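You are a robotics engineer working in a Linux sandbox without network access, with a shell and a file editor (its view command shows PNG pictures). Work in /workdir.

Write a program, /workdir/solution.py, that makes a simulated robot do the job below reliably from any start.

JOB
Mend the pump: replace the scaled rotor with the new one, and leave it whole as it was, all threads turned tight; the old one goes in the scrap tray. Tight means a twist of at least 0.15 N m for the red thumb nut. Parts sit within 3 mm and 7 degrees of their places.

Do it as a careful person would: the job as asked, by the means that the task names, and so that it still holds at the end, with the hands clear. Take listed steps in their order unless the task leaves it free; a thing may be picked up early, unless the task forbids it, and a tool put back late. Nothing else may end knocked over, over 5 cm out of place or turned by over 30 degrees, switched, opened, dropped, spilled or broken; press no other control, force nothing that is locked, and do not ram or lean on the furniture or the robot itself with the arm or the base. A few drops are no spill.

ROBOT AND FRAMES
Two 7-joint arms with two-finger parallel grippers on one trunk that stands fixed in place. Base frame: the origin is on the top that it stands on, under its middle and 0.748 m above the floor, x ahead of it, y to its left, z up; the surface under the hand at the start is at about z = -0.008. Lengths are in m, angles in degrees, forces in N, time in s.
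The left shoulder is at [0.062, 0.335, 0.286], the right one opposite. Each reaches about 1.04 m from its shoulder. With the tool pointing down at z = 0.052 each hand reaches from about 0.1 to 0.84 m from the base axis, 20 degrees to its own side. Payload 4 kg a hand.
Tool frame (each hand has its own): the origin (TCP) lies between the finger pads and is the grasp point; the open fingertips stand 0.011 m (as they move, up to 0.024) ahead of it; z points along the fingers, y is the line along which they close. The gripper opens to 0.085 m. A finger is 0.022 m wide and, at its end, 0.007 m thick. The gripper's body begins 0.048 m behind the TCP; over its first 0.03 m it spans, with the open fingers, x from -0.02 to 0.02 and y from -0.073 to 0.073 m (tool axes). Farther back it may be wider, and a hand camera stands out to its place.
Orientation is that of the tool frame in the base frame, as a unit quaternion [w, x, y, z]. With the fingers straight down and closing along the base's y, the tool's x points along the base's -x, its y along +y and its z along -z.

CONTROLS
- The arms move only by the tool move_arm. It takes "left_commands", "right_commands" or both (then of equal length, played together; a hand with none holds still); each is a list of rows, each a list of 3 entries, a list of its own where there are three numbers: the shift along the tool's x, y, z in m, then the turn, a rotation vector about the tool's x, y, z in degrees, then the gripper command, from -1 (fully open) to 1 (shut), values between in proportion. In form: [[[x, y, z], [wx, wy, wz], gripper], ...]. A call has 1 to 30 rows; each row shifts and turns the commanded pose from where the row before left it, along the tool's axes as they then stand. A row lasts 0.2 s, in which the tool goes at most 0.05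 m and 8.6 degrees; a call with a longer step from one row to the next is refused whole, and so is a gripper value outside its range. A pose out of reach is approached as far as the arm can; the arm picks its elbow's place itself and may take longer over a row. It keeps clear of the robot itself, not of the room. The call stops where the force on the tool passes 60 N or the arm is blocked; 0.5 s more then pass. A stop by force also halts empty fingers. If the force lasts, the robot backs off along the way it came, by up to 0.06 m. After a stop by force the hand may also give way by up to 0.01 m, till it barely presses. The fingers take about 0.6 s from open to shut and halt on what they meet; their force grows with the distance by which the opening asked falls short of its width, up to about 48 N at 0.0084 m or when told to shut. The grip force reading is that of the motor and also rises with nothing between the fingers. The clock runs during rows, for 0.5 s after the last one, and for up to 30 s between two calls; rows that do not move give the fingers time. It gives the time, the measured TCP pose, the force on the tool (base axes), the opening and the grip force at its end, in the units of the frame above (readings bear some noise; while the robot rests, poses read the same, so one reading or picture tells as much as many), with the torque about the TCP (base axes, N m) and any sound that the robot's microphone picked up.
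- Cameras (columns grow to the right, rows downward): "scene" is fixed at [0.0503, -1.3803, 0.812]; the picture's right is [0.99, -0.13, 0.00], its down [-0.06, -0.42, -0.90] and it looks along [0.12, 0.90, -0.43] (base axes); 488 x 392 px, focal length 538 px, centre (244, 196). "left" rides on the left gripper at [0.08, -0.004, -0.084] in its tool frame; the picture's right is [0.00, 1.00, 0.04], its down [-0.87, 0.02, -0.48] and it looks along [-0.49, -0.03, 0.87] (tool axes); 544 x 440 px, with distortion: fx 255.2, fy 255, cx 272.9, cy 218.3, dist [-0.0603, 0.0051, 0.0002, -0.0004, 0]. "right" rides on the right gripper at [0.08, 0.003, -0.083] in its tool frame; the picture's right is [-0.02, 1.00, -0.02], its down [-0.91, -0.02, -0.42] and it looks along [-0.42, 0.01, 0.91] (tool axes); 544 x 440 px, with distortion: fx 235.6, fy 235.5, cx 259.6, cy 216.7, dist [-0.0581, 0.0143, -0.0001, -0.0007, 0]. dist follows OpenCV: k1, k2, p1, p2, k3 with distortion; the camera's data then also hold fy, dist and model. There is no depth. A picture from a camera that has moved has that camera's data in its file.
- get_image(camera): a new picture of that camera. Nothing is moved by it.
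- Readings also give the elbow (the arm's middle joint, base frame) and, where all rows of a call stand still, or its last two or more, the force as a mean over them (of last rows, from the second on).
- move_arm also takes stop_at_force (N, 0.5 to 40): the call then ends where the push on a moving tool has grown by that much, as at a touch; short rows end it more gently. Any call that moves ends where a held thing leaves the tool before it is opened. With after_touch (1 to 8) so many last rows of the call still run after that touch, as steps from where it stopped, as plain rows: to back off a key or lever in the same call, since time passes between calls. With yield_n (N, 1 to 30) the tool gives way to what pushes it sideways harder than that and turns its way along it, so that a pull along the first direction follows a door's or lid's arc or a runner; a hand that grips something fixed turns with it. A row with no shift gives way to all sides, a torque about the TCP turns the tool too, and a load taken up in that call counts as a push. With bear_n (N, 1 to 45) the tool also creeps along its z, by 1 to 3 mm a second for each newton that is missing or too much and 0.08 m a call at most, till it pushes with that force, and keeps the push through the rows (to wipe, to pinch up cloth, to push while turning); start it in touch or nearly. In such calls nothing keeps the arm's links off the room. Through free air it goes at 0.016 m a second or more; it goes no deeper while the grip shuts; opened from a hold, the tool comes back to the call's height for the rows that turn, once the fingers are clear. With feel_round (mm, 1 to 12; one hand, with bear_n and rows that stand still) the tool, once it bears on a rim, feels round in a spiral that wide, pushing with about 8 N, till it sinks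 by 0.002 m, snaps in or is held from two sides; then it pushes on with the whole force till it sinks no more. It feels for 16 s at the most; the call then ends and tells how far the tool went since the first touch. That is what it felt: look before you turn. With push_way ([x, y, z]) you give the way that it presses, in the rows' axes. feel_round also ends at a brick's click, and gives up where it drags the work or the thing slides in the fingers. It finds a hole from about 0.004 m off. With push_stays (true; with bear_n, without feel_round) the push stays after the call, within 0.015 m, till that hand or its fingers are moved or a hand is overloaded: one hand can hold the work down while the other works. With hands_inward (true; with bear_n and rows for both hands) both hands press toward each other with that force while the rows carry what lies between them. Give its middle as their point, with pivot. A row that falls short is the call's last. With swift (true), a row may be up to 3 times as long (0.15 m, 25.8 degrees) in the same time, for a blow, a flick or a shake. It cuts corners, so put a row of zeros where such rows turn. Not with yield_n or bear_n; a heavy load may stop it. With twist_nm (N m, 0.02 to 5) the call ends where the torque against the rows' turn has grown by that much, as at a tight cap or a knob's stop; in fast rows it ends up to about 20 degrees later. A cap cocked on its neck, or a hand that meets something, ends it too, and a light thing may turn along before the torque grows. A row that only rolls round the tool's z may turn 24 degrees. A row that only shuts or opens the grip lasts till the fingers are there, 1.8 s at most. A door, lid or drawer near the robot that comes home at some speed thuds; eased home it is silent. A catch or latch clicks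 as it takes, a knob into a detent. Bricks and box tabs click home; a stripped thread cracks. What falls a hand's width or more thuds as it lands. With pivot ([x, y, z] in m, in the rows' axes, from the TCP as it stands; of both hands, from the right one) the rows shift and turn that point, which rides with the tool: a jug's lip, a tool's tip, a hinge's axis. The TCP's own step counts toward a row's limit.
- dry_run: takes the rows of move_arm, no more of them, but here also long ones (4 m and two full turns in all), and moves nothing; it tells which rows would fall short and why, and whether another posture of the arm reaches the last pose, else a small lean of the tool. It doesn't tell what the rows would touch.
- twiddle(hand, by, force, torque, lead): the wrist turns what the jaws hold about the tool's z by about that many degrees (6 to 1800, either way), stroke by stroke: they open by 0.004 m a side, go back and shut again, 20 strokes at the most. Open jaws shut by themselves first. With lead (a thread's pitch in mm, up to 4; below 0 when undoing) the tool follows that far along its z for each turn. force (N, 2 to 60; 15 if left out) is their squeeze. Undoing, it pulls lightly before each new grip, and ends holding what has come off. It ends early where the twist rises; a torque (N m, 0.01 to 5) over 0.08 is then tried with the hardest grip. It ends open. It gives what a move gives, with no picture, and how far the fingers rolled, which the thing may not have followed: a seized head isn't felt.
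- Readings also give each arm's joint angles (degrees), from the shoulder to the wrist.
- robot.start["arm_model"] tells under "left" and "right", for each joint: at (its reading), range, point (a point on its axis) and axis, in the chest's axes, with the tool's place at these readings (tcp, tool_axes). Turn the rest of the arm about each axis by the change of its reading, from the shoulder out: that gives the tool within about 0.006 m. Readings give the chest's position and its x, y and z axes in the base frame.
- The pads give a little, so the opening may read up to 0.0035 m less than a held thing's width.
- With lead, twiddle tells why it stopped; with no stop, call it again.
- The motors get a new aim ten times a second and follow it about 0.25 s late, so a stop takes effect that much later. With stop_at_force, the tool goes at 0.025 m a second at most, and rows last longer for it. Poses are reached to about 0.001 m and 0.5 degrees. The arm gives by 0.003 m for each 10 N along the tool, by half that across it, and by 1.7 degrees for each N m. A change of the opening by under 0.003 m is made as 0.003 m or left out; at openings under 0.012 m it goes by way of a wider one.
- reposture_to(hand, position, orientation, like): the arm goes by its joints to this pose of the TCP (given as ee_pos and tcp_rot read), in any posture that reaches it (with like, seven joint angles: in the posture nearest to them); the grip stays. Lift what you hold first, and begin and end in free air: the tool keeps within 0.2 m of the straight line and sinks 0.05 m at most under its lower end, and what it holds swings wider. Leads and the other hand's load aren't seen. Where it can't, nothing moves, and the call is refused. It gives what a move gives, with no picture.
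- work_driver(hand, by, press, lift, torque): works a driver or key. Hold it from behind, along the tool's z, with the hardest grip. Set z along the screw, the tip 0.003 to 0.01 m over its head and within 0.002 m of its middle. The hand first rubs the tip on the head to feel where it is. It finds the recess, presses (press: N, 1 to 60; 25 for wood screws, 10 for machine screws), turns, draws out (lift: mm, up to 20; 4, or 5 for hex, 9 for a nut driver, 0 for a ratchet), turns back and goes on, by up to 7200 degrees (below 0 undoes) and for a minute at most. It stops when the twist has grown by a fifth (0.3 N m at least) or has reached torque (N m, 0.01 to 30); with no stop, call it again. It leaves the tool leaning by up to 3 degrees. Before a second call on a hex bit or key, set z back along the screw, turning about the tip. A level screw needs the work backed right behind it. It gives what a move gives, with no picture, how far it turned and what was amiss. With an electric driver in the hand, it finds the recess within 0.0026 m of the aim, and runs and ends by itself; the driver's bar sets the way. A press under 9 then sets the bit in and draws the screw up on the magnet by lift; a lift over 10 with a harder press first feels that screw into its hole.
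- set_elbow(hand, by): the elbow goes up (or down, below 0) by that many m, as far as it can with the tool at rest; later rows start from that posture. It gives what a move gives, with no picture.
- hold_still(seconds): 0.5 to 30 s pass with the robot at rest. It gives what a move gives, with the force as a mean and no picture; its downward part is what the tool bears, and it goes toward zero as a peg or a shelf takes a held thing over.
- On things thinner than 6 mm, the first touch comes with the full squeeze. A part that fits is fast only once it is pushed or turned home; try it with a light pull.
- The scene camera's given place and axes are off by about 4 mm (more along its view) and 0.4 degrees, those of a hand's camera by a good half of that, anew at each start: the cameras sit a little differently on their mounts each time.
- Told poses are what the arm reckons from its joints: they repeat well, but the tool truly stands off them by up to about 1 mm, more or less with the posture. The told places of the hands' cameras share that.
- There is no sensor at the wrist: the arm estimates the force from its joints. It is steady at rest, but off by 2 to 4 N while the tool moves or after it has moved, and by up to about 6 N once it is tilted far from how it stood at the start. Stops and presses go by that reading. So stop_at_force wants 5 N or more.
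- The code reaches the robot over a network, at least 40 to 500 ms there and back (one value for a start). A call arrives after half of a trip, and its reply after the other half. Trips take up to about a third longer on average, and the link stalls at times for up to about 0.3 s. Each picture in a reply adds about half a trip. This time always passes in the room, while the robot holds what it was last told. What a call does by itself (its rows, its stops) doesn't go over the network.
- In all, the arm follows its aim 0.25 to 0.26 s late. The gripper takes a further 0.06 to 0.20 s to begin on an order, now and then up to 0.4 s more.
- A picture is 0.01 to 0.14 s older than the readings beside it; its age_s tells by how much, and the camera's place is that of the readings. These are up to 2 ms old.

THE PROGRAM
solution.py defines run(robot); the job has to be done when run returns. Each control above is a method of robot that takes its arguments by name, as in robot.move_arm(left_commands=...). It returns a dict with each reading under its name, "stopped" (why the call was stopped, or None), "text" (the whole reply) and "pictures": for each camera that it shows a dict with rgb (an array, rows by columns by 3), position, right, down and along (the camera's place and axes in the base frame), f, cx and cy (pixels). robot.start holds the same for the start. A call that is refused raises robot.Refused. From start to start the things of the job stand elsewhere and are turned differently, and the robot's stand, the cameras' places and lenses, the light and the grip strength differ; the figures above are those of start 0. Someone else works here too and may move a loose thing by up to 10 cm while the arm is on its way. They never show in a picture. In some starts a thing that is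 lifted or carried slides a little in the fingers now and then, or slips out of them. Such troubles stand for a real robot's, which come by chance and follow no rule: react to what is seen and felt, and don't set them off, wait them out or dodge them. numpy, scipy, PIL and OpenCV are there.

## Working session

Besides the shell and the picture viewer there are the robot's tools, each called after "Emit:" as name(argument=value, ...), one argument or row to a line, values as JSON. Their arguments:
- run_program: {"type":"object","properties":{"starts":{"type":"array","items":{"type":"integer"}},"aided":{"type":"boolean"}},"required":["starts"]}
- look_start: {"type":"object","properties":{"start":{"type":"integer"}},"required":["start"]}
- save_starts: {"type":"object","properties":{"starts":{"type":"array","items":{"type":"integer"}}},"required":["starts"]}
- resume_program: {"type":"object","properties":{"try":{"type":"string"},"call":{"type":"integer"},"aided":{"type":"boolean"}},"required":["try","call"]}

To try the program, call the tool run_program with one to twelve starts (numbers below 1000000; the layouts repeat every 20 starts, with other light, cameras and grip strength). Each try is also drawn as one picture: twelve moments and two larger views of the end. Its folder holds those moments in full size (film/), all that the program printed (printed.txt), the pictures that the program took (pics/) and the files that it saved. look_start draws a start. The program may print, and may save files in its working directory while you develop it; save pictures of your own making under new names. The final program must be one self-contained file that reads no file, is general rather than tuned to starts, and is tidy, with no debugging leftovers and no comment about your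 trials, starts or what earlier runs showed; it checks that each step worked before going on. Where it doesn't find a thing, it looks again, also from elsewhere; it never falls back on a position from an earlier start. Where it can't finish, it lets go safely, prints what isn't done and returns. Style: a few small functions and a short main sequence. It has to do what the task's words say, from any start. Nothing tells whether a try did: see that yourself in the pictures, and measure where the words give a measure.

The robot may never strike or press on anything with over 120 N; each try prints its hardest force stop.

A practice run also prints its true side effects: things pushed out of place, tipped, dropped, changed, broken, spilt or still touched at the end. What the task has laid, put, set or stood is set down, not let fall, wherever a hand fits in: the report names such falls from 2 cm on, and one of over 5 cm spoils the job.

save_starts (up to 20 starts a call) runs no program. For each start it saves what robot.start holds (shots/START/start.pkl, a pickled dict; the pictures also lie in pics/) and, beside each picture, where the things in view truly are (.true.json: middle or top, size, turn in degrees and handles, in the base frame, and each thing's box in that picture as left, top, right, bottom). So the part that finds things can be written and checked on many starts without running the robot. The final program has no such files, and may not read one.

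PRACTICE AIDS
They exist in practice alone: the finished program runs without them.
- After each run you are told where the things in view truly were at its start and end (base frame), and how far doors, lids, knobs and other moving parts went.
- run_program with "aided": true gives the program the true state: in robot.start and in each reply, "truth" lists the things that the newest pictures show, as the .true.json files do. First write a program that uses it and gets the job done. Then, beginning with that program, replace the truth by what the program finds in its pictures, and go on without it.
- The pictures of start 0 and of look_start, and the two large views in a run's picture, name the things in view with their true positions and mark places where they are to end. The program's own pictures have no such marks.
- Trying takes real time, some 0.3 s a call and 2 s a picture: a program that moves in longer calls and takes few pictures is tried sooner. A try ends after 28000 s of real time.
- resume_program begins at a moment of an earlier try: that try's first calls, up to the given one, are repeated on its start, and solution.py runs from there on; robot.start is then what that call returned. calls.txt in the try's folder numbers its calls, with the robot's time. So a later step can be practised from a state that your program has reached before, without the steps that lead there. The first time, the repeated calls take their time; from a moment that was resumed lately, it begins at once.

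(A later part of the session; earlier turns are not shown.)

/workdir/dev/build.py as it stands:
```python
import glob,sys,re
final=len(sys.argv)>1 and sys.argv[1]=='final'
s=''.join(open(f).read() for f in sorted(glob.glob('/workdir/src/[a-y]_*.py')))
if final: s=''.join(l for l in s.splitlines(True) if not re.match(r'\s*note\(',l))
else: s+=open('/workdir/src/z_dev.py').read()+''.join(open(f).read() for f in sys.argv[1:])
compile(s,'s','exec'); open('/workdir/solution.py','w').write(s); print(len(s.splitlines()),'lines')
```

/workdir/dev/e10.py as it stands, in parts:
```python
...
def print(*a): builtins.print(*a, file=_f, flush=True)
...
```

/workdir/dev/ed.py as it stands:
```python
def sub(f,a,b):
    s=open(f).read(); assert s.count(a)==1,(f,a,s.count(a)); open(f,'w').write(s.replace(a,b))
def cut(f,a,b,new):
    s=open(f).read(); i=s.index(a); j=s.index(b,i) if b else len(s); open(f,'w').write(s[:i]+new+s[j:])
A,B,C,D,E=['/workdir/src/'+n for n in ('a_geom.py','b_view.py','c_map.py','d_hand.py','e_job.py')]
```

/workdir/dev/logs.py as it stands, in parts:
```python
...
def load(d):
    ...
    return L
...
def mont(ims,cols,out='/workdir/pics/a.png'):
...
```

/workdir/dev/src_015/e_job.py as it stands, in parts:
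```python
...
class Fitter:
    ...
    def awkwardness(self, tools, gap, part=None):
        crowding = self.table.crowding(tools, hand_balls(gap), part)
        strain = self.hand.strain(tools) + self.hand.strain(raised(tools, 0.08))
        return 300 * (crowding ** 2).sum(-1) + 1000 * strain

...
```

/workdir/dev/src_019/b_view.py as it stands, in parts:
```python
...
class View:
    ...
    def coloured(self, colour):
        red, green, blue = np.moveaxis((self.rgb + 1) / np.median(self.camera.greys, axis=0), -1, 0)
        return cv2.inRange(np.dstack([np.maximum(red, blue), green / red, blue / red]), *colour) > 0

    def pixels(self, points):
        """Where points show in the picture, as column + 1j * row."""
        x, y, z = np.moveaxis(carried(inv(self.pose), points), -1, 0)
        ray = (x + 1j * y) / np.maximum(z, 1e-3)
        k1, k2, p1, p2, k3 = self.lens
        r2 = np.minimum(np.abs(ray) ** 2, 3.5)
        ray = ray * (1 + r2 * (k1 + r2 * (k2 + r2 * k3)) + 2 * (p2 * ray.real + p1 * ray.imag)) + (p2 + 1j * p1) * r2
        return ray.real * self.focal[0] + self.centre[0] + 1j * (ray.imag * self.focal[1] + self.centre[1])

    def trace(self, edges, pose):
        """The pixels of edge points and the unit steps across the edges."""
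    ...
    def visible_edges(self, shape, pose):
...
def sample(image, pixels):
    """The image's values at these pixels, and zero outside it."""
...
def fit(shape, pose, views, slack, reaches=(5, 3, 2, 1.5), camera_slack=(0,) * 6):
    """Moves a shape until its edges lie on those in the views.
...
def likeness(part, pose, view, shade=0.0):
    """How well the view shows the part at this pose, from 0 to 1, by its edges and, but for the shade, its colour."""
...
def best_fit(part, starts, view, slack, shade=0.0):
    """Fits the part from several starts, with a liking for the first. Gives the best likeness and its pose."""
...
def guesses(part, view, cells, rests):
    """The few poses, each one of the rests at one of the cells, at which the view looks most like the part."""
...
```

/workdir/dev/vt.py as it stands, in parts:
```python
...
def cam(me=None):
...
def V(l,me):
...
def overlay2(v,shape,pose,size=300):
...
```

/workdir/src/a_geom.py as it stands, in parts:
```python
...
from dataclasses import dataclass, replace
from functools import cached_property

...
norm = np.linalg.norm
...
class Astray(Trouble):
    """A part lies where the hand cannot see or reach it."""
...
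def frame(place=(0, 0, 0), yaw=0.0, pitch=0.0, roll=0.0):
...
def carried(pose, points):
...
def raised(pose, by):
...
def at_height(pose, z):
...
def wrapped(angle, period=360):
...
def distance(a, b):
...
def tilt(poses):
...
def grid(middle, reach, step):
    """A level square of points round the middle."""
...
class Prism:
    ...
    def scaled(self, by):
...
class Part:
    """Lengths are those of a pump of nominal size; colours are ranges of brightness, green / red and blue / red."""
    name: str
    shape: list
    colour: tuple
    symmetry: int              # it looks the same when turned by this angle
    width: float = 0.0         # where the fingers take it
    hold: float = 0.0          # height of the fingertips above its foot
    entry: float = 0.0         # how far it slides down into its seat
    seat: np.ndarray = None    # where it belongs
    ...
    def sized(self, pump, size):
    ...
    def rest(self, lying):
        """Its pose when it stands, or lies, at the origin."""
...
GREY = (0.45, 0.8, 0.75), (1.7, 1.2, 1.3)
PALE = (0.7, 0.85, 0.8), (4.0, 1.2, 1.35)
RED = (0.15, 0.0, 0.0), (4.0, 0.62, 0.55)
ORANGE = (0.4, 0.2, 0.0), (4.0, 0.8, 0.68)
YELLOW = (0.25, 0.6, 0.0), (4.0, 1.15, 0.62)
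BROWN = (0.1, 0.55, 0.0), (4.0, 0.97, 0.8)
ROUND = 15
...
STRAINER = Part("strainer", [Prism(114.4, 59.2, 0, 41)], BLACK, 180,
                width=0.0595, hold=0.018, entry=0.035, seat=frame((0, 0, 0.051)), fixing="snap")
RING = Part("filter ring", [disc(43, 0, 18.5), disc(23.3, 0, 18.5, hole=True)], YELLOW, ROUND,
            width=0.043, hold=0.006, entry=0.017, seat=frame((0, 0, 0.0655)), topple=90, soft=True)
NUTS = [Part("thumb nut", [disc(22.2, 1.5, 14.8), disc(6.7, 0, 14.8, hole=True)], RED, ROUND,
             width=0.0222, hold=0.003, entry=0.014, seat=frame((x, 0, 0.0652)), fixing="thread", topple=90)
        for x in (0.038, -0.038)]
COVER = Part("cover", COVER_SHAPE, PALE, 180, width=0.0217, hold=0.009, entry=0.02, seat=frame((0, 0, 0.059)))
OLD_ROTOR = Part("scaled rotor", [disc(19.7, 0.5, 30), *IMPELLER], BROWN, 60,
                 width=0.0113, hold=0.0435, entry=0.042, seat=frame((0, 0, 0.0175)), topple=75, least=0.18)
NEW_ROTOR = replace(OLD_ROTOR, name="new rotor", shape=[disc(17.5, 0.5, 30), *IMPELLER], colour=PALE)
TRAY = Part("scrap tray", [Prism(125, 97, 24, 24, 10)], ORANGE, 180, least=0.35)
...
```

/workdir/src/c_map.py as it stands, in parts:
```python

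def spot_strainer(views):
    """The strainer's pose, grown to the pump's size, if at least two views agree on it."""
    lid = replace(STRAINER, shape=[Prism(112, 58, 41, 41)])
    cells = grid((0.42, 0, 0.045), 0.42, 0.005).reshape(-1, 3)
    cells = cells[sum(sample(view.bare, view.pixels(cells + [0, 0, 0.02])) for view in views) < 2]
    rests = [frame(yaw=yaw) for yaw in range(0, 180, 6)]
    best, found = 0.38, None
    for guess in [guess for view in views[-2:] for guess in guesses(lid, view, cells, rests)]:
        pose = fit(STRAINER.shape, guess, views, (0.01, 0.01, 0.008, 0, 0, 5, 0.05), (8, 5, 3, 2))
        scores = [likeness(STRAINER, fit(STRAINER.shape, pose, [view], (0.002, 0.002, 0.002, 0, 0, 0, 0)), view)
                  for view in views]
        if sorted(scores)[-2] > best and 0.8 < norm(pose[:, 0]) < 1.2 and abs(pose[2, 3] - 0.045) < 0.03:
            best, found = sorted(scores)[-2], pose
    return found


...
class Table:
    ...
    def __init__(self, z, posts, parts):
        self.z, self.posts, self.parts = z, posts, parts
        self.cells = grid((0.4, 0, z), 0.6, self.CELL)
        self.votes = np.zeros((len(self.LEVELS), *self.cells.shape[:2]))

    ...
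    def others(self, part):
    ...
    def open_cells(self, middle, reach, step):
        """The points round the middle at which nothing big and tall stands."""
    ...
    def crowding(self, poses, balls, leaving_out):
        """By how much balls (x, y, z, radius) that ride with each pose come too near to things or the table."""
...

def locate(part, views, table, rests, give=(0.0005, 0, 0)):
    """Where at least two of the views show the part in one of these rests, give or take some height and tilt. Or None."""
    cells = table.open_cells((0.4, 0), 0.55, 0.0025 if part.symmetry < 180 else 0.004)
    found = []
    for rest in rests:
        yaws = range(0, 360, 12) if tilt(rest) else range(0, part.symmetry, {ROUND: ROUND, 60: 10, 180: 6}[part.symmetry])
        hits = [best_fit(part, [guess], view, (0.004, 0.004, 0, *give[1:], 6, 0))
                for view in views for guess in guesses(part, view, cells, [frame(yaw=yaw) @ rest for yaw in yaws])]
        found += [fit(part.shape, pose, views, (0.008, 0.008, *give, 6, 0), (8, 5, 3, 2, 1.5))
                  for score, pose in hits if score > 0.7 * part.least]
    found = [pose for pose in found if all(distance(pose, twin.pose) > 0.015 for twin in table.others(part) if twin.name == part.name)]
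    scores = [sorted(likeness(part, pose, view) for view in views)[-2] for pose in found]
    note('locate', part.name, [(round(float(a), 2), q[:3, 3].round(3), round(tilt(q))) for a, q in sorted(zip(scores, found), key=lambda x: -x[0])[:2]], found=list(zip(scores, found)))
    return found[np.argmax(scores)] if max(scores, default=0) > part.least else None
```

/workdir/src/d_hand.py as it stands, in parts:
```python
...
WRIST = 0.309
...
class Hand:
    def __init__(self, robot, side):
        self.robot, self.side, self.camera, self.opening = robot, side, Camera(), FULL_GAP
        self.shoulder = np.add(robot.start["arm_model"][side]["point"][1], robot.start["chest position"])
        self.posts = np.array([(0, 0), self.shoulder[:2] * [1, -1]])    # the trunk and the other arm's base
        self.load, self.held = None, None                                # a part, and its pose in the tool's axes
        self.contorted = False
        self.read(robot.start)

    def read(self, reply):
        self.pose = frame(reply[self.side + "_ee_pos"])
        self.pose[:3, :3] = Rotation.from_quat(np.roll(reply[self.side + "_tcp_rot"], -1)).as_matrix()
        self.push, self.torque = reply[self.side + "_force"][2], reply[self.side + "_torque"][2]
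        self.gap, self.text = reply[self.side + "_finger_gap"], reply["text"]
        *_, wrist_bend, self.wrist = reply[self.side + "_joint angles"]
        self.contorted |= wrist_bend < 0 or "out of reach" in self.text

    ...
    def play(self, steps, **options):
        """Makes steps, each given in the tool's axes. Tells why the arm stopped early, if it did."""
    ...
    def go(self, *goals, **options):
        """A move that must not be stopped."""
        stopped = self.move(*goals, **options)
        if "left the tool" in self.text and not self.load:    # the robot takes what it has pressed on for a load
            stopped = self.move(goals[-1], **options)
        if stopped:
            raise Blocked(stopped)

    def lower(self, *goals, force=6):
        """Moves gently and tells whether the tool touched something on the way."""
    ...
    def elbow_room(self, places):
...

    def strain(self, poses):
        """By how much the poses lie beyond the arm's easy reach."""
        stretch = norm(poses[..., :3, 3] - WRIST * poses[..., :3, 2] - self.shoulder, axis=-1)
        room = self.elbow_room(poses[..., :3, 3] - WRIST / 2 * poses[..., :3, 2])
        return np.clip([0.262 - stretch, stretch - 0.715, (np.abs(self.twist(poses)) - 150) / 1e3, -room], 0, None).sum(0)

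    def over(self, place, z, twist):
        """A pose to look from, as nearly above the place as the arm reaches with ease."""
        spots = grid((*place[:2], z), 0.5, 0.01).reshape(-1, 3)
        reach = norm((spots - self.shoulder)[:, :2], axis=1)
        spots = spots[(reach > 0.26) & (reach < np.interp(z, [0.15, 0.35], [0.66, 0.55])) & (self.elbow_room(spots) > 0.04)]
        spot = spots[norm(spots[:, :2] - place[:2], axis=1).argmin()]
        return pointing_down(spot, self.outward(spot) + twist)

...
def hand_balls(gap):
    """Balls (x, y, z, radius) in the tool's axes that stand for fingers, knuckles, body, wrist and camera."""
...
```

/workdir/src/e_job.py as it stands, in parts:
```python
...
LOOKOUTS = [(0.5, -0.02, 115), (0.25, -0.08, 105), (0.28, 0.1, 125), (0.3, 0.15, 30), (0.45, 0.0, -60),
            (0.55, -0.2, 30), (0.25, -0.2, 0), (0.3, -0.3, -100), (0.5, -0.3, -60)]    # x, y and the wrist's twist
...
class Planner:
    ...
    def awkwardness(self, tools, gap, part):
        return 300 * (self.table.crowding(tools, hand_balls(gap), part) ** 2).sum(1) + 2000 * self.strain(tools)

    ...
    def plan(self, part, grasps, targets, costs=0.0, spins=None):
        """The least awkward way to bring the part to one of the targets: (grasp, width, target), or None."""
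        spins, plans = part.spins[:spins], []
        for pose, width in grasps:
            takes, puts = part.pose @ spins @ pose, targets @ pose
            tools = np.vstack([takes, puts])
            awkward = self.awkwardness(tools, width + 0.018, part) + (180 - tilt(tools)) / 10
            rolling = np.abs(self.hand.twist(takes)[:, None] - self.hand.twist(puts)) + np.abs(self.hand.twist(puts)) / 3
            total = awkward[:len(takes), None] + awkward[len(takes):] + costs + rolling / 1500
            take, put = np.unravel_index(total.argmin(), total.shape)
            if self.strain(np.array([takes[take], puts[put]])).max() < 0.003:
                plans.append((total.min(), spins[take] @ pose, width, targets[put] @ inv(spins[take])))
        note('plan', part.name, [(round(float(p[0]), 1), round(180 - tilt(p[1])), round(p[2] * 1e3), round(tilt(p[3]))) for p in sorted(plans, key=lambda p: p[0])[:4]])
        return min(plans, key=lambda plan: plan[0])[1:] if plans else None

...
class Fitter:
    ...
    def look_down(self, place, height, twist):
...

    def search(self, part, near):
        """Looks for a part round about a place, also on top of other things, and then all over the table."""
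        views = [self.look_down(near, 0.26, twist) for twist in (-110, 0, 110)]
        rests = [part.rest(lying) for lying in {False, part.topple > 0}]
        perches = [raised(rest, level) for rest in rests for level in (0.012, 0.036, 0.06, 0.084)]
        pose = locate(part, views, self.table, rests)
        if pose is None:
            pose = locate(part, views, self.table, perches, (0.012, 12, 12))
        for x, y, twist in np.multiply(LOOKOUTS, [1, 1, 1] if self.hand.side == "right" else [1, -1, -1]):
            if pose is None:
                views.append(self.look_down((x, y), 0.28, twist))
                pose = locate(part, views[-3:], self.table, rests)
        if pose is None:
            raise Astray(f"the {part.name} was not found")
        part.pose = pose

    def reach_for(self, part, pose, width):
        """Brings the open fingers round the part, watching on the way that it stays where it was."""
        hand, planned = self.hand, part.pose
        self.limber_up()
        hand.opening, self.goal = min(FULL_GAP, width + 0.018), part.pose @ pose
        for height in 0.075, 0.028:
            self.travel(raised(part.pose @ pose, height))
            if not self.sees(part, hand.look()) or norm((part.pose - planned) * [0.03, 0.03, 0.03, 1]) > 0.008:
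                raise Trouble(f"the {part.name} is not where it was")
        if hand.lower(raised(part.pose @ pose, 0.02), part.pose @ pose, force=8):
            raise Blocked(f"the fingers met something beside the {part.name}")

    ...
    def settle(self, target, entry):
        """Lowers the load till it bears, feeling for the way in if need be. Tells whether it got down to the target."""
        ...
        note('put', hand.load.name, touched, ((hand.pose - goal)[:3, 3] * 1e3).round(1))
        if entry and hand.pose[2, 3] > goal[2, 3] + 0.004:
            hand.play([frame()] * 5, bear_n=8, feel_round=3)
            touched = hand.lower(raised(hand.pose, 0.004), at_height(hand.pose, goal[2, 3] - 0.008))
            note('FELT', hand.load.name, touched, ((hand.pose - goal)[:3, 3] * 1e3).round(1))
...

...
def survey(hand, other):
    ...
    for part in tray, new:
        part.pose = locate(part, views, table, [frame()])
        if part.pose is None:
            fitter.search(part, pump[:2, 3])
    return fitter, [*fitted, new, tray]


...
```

```bash
cd /workdir && python - <<'EOF'
import pickle,numpy as np
s=pickle.load(open('/workdir/shots/3/start.pkl','rb'))
for k in 'left','right': m=s['arm_model'][k]; print(m['axis'][6],m['tool_axes'],m['axis'][0],m['axis'][5],m['at'])
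EOF
PYTHONPATH=dev python - <<'EOF'
from ed import *
sub(A,'PALE = (0.7, 0.85, 0.8)','PALE = (0.5, 0.82, 0.75)')
sub(A,'(4.0, 0.62, 0.55)','(4.0, 0.8, 0.82)')
sub(A,'YELLOW = (0.25, 0.6, 0.0), (4.0, 1.15, 0.62)','YELLOW = (0.25, 0.5, 0.0), (4.0, 1.15, 0.75)')
sub(A,'BROWN = (0.1, 0.55, 0.0)','BROWN = (0.1, 0.5, 0.0)')
sub(A,'fixing="thread", topple=90)','fixing="thread", topple=90, least=0.32)')
sub(D,'''        if "left the tool" in self.text and not self.load:    # the robot takes what it has pressed on for a load
''','''        if "left the tool" in self.text and (not self.load or self.load.soft):    # only said reliably of a firm grip
''')
sub(D,'''        self.contorted = False
        self.read(robot.start)''','''        self.mirror, self.contorted = (1 if side == "right" else -1), False
        self.read(robot.start)''')
sub(D,'''        *_, wrist_bend, self.wrist = reply[self.side + "_joint angles"]
''','''        *_, wrist_bend, wrist_roll = reply[self.side + "_joint angles"]
        self.wrist = self.mirror * wrist_roll
''')
cut(D,'    def strain(self, poses):','    def over(','''    def strain(self, poses, margin=0.0):
        """By how much the poses lie beyond the arm's reach, less a margin."""
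        stretch = norm(poses[..., :3, 3] - WRIST * poses[..., :3, 2] - self.shoulder, axis=-1)
        room = self.elbow_room(poses[..., :3, 3] - WRIST / 2 * poses[..., :3, 2])
        excess = np.array([0.262 - stretch, stretch - 0.715, (np.abs(self.twist(poses)) - 150) / 1e3, -room])
        return (excess + margin).clip(0).sum(0)

''')
sub(E,'''        return 300 * (self.table.crowding(tools, hand_balls(gap), part) ** 2).sum(1) + 2000 * self.strain(tools)''',
'''        crowding = self.table.crowding(tools, hand_balls(gap), part)
        return 300 * (crowding ** 2).sum(1) + 2000 * self.strain(tools) + 20 * self.hand.strain(tools, 0.05)''')
sub(E,'''            if self.strain(np.array([takes[take], puts[put]])).max() < 0.003:''','''            if self.strain(np.array([puts[put]] + [takes[take]] * (not self.hand.load))).max() < 0.003:''')
sub(E,'''        if entry and hand.pose[2, 3] > goal[2, 3] + 0.004:
            hand.play([frame()] * 5, bear_n=8, feel_round=3)
            touched = hand.lower(raised(hand.pose, 0.004), at_height(hand.pose, goal[2, 3] - 0.008))''','''        if hand.pose[2, 3] > goal[2, 3] + 0.004:
            if entry:
                hand.play([frame()] * 5, bear_n=8, feel_round=3)
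            touched = hand.lower(raised(hand.pose, 0.004), at_height(hand.pose, goal[2, 3] - 0.008), force=10)''')
cut(C,'def locate(',None,'''def locate(part, views, cells, upset=False, perched=False):
    """Likenesses and poses, the best first, at which at least two of the views show the part over one of the cells.

    It stands on the table, unless it may be upset, or perched aslant on top of something.
    """
    found = []
    for lying, level in product({False, upset and part.topple > 0}, (0, 0.012, 0.036, 0.06, 0.084) if perched else (0,)):
        yaws = range(0, 360, 12) if lying else range(0, part.symmetry, {ROUND: ROUND, 60: 10, 180: 6}[part.symmetry])
        rests = [frame((0, 0, level), yaw) @ part.rest(lying) for yaw in yaws]
        rise, lean = (0.012, 12) if level else (0.0005, 0)
        hits = [best_fit(part, [guess], view, (0.004, 0.004, 0, lean, lean, 6, 0))
                for view in views for guess in guesses(part, view, cells, rests)]
        poses = [fit(part.shape, pose, views, (0.008, 0.008, rise, lean, lean, 6, 0), (8, 5, 3, 2, 1.5))
                 for score, pose in hits if score > 0.6 * part.least]
        found += [(sorted(likeness(part, pose, view) for view in views)[-2] * (0.85 if level else 1), pose) for pose in poses]
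    found.sort(key=lambda hit: -hit[0])
    note('locate', part.name, [(round(float(a), 2), q[:3, 3].round(3), round(tilt(q))) for a, q in found[:2]], found=found)
    return [(score, pose) for score, pose in found if score > 0.7 * part.least]
''')
cut(E,'    def search(self','    def reach_for','''    def search(self, part, near):
        """Looks for a part round about a place and then all over the table, and closely at what looks like it."""
        cells, views = self.table.open_cells((0.4, 0), 0.55, 0.0025 if part.symmetry < 180 else 0.004), []
        wrong = [twin.pose for twin in self.table.others(part) if twin.name == part.name]
        for x, y, twist in [(*near, twist) for twist in (-110, 0, 110)] + [(x, self.hand.mirror * y, self.hand.mirror * twist)
                                                                           for x, y, twist in LOOKOUTS]:
            views.append(self.look_down((x, y), 0.27, twist))
            for _, pose in locate(part, views[-3:], cells, True, len(views) == 3) if len(views) > 2 else ():
                if all(distance(pose, other) > 0.02 for other in wrong):
                    if self.inspect(part, pose[:3, 3]):
                        return
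                    wrong.append(pose)
        raise Astray(f"the {part.name} was not found")

    def inspect(self, part, place):
        """Whether close views from three sides show the part at this place. Notes its pose if so."""
        views = [self.look_down(place, place[2] - self.table.z + 0.14, twist) for twist in (90, 0, -90)]
        found = locate(part, views, self.table.open_cells(place, 0.025, 0.002), True, True)
        if found and found[0][0] > part.least:
            part.pose = found[0][1]
            return True
        return False

''')
sub(E,'''        part.pose = locate(part, views, table, [frame()])
        if part.pose is None:
            fitter.search(part, pump[:2, 3])''','''        score, part.pose = next(iter(locate(part, views, table.open_cells((0.4, 0), 0.5, 0.003))), (0, None))
        if score < part.least:
            fitter.search(part, pump[:2, 3])''')
EOF
cat > dev/t12.py <<'EOF'
from vt import *
import time,vt
R={}
def note(*a,found=None,**k):
    if found is not None: R['f']=found
vt.note=note
def go(run,P,name,tags,**k):
    L=load(run); me=cam([l for l in L if l.get('side','right')=='right'][-1]['error'])
    x=[l for l in open('/workdir/runs/%s/out.txt'%run) if ' pump [' in l][0]; size=float(x.split(']')[1].split()[0]); z=float(x.split('[')[1].split(']')[0].split()[2])-.051*size
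    for l in L[:9]: V(l,me)
    K=[l for l in L if l['tag'] in tags]; vs=[V(l,me) for l in K]; part=P.sized(frame(),size)
    ts=[t for l in K for t in l['truth'] if t['name']==name]
    t0=time.time(); locate(part,vs,grid((.4,0,z),.55,.0025).reshape(-1,3),**k); out=[];seen=[]
    for s,q in R['f']:
        c=carried(q,[0,0,max(p.top for p in part.shape)/2]); t=min(ts,key=lambda t:norm(t['centre']-c))
        if all(norm(c-o)>.004 for o in seen): seen.append(c); out.append('%.2f e%.0f t%.0f/%s'%(s,1e3*norm(c-t['centre']),tilt(q),t['tilt']))
    print(run,tags,out[:6],'%.0fs'%(time.time()-t0),flush=True); return part,vs,R['f']
if __name__=='__main__':
    part,vs,F=go('022_start16',NUTS[0],'red thumb nut',(362,364,366),upset=True,perched=True)
    part,v2,F=go('022_start16',NUTS[0],'red thumb nut',(358,360),upset=True,perched=True)
    q=[q for s,q in F if tilt(q)>60 and q[1,3]<0][0]; print([round(likeness(part,q,v),2) for v in vs+v2]); mont([overlay2(v,part.shape,q) for v in vs+v2],5)
    go('019_start8',OLD_ROTOR,'scaled rotor',(289,291,293),upset=True,perched=True)
    go('022_start15',NEW_ROTOR,'new rotor',(345,347,349),upset=True,perched=True)
EOF
sed -i 's/^from functools import cached_property/from functools import cached_property\nfrom itertools import product/' src/a_geom.py; cd dev; OMP_NUM_THREADS=1 python t12.py
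```

```text
[0.0, 0.0004, -1.0] [[-1.0, -0.0004, 0.0], [-0.0004, 1.0, 0.0004], [0.0, 0.0004, -1.0]] [0.0, 0.0, -1.0] [0.3992, 0.9169, 0.0004] [-20.01, 21.4, -42.4, 86.53, 14.6, 77.74, 156.45]
[-0.0003, -0.001, 1.0] [[-1.0, -0.0016, -0.0003], [-0.0016, 1.0, 0.001], [0.0003, 0.001, -1.0]] [0.0, 0.0, 1.0] [-0.578, 0.816, 0.0006] [3.49, 17.8, -32.18, 80.25, 9.38, 84.57, 144.78]
022_start16 (362, 364, 366) ['0.56 e0 t0/0', '0.37 e89 t1/0', '0.36 e165 t5/90', '0.29 e89 t0/0', '0.28 e1 t90/90', '0.27 e93 t11/0'] 16s
022_start16 (358, 360) ['0.63 e1 t0/0', '0.54 e6 t3/0', '0.50 e14 t5/0', '0.40 e89 t0/0', '0.37 e89 t2/0', '0.37 e90 t102/0'] 8s
[np.float64(0.07), np.float64(0.32), np.float64(0.31), np.float64(0.41), np.float64(0.42)]
019_start8 (289, 291, 293) ['0.22 e3 t75/75', '0.13 e411 t75/75', '0.13 e367 t75/75', '0.12 e401 t72/75', '0.08 e135 t81/75', '0.07 e628 t75/75'] 34s
022_start15 (345, 347, 349) ['0.40 e1 t75/75', '0.13 e218 t78/75', '0.11 e363 t71/75', '0.10 e237 t79/75', '0.08 e25 t5/75', '0.08 e355 t74/75'] 95s
```

View /workdir/pics/a.png

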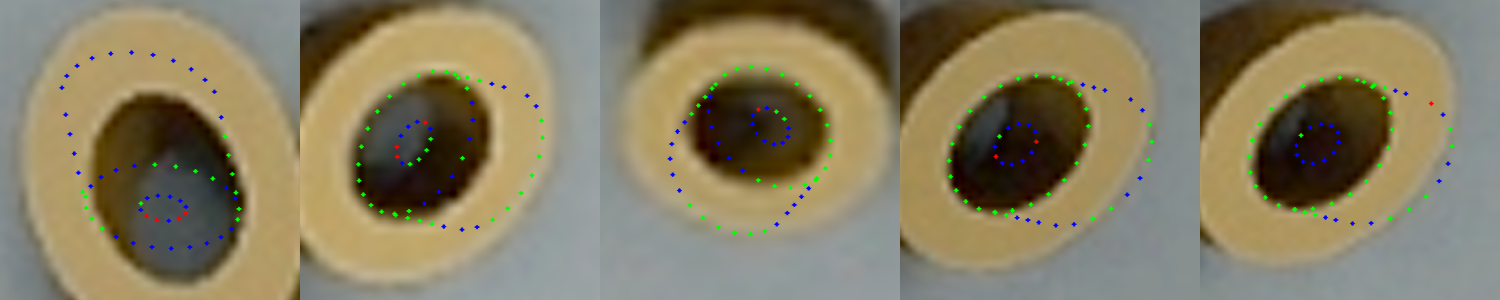

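```bash
cd /workdir/dev && cat > t11.py <<'EOF'
# colour statistics of true fits -> col.pkl
from vt import *
import collections,pickle
S=collections.defaultdict(list)
ALL={p.name:p for p in (STRAINER,RING,NUTS[0],COVER,OLD_ROTOR,NEW_ROTOR,TRAY)}
for run in sys.argv[1:]:
    L=[l for l in load(run) if l.get('side','right')=='right']; me=cam()
    for l in L:
        me.error=l['error']; v=V(l,me)
        for k,name,pose,sizes in l.get('fits',[]):
            P=ALL[name]; s=sizes[-1][0]/P.shape[-1].sizes[0]; part=replace(P,shape=[p.scaled(s) for p in P.shape])
            key = name.split()[0 if 'rotor' in name else -1]; c=carried(pose,[0,0,max(p.top for p in part.shape)/2])
            if not [t for t in l['truth'] if key in t['name'] and 'centre' in t and norm(t['centre']-c)<.003]: continue
            px=v.trace(v.visible_edges(part.shape,pose),pose)[0]; ins=(px.mean()+np.outer([.5,.75],px-px.mean())).ravel()
            S[name].append(np.stack([sample((v.rgb[...,i]+1)/np.median(me.greys,axis=0)[i],ins)+1e-6 for i in range(3)],-1).astype(np.float32))
pickle.dump(dict(S),open('col.pkl','wb'))
for k in sorted(S):
    H=[cv2.cvtColor(a[None],cv2.COLOR_RGB2HSV)[0] for a in S[k]]; M=np.array([np.median(np.c_[wrapped(h[:,0]),h[:,1:]],0) for h in H])
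    print(k,len(M),*[n+str(np.percentile(M[:,i],[0,3,50,97,100]).round(2)) for i,n in enumerate('hsv')])
EOF
OMP_NUM_THREADS=1 timeout 570 python t11.py 019_start{0..9} 022_start1{0..9}
```

```text
cover 200 h[-170.67 -165.06 -107.49   83.88  124.25] s[0.01 0.01 0.03 0.14 0.17] v[0.32 0.5  0.98 1.46 1.54]
filter ring 212 h[31.9  34.04 41.09 47.23 47.81] s[0.4  0.46 0.79 0.97 0.98] v[0.4  0.66 1.22 1.77 1.92]
new rotor 131 h[-165.8  -162.53 -107.7    59.76  147.06] s[0.01 0.02 0.04 0.15 0.25] v[0.29 0.39 1.04 1.56 1.79]
scaled rotor 130 h[22.48 24.18 30.64 41.2  43.43] s[0.37 0.41 0.5  0.73 0.84] v[0.23 0.25 0.78 1.14 1.29]
scrap tray 32 h[13.08 13.3  17.45 28.83 29.77] s[0.56 0.58 0.7  0.87 0.88] v[1.03 1.13 1.56 1.82 1.91]
strainer 203 h[-163.61 -150.28  -11.82  113.72  152.34] s[0.01 0.01 0.04 0.12 0.19] v[0.13 0.2  0.35 0.56 0.63]
thumb nut 407 h[-6.59 -5.7   4.01 15.85 17.75] s[0.34 0.39 0.74 0.97 0.98] v[0.18 0.47 1.28 1.94 2.1 ]
```

```bash
cd /workdir && PYTHONPATH=dev python - <<'EOF'
from ed import *
cut(A,'BLACK = ','ROUND = ','''BLACK = (-180, 0, 0), (180, 0.42, 0.85)
GREY = (-180, 0, 0.45), (180, 0.25, 1.7)
PALE = (-180, 0, 0.6), (180, 0.24, 9)
RED = (-18, 0.22, 0.12), (25, 1, 9)
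ORANGE = (4, 0.3, 0.4), (38, 1, 9)
YELLOW = (26, 0.25, 0.25), (62, 1, 9)
BROWN = (16, 0.22, 0.1), (52, 1, 9)
''')
sub(A,'colours are ranges of brightness, green / red and blue / red.','colours are ranges of hue, saturation and brightness.')
cut(B,'        red, green, blue = np.moveaxis','    def pixels','''        hsv = cv2.cvtColor((self.rgb + 1) / np.median(self.camera.greys, axis=0), cv2.COLOR_RGB2HSV)
        hsv[..., 0] = wrapped(hsv[..., 0])
        return ((hsv >= colour[0]) & (hsv <= colour[1])).all(2)

''')
cut(E,'    def search(self','    def inspect','''    def sightings(self, part, near):
        """Yields what looks like the part: round about a place, also on top of things, and then all over the table."""
        step = 0.0025 if part.symmetry < 180 else 0.004
        views = [self.look_down(near, 0.24, twist) for twist in (-110, 0, 110)]
        yield from locate(part, views, self.table.open_cells(near, 0.3, step), upset=True)
        yield from locate(part, views, self.table.open_cells(near, 0.12, step), upset=True, perched=True)
        for *place, twist in np.multiply(LOOKOUTS, [1, self.hand.mirror, self.hand.mirror]):
            views.append(self.look_down(place, 0.28, twist))
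            yield from locate(part, views[-3:], self.table.open_cells(MIDDLE, 0.55, step), upset=True)

    def search(self, part, near):
        wrong = [other.pose for other in self.table.others(part) if other.width]
        for _, pose in self.sightings(part, near):
            if all(distance(pose, other) > 0.02 for other in wrong):
                if self.inspect(part, pose[:3, 3]):
                    return
                wrong.append(pose)
        raise Astray(f"the {part.name} was not found")

''')
sub(E,'table.open_cells((0.4, 0), 0.5, 0.003)','table.open_cells(MIDDLE, 0.5, 0.003)')
sub(C,'''

def spot_strainer''','''

MIDDLE = (0.4, 0)    # of the room in front of the robot


def spot_strainer''')
sub(C,'grid((0.42, 0, 0.045), 0.42, 0.005)','grid((*MIDDLE, 0.045), 0.42, 0.005)')
sub(C,'grid((0.4, 0, z), 0.6','grid((*MIDDLE, z), 0.6')
EOF
cd dev; OMP_NUM_THREADS=1 python t12.py; python - <<'EOF'
from vt import *
import pickle
S=pickle.load(open('col.pkl','rb'))
for P in (STRAINER,RING,NUTS[0],COVER,OLD_ROTOR,NEW_ROTOR,TRAY):
    def sh(a):
        h=cv2.cvtColor(a[None],cv2.COLOR_RGB2HSV)[0]; h[:,0]=wrapped(h[:,0]); return ((h>=P.colour[0])&(h<=P.colour[1])).all(1).mean()
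    print(P.name,np.percentile([sh(a) for a in S[P.name]],[0,3,10,50]).round(2))
EOF
```

```text
022_start16 (362, 364, 366) ['0.56 e0 t0/0', '0.28 e1 t90/90', '0.27 e4 t90/0', '0.23 e6 t90/0', '0.22 e187 t11/0', '0.22 e148 t58/0'] 18s
022_start16 (358, 360) ['0.63 e1 t0/0', '0.54 e6 t3/0', '0.50 e14 t5/0', '0.34 e19 t94/0', '0.29 e160 t90/0', '0.27 e39 t11/0'] 10s
[np.float64(0.0), np.float64(0.11), np.float64(0.04), np.float64(0.23), np.float64(0.26)]
019_start8 (289, 291, 293) ['0.22 e3 t75/75', '0.10 e331 t75/75', '0.09 e124 t75/75', '0.09 e326 t80/75', '0.08 e135 t81/75', '0.08 e341 t75/75'] 25s
022_start15 (345, 347, 349) ['0.40 e1 t75/75', '0.13 e218 t78/75', '0.11 e363 t71/75', '0.10 e237 t79/75', '0.08 e25 t5/75', '0.08 e355 t74/75'] 103s
strainer [0.84 0.94 1.   1.  ]
filter ring [0.61 0.65 0.66 0.8 ]
thumb nut [0.73 0.9  0.92 1.  ]
cover [0.16 0.41 0.54 0.78]
scaled rotor [0.67 0.71 0.78 0.98]
new rotor [0.09 0.23 0.43 0.96]
scrap tray [0.98 0.98 0.99 1.  ]
```

View /workdir/pics/a.png

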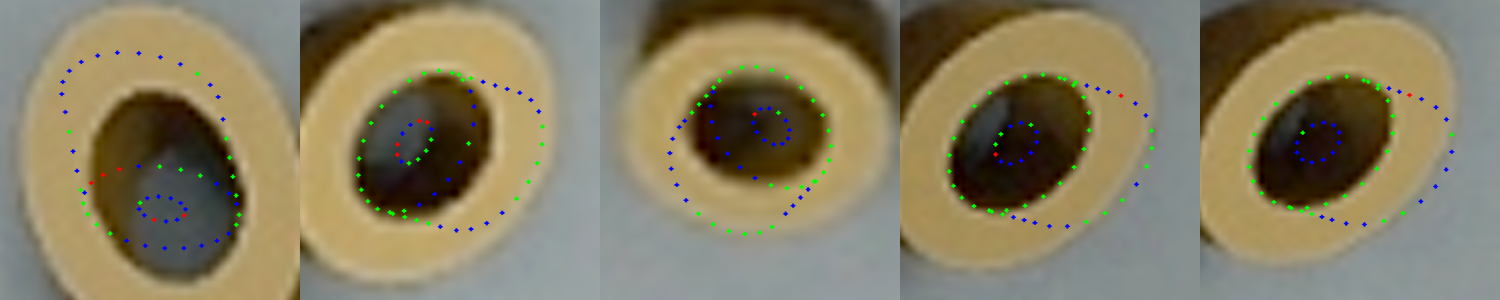

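```bash
cd /workdir && wc -l src/* && python dev/build.py && python -c "import ast;ast.parse(open('solution.py').read())"
```

```text
  271 src/a_geom.py
  178 src/b_view.py
   97 src/c_map.py
  147 src/d_hand.py
  515 src/e_job.py
   44 src/z_dev.py
 1252 total
1252 lines
```

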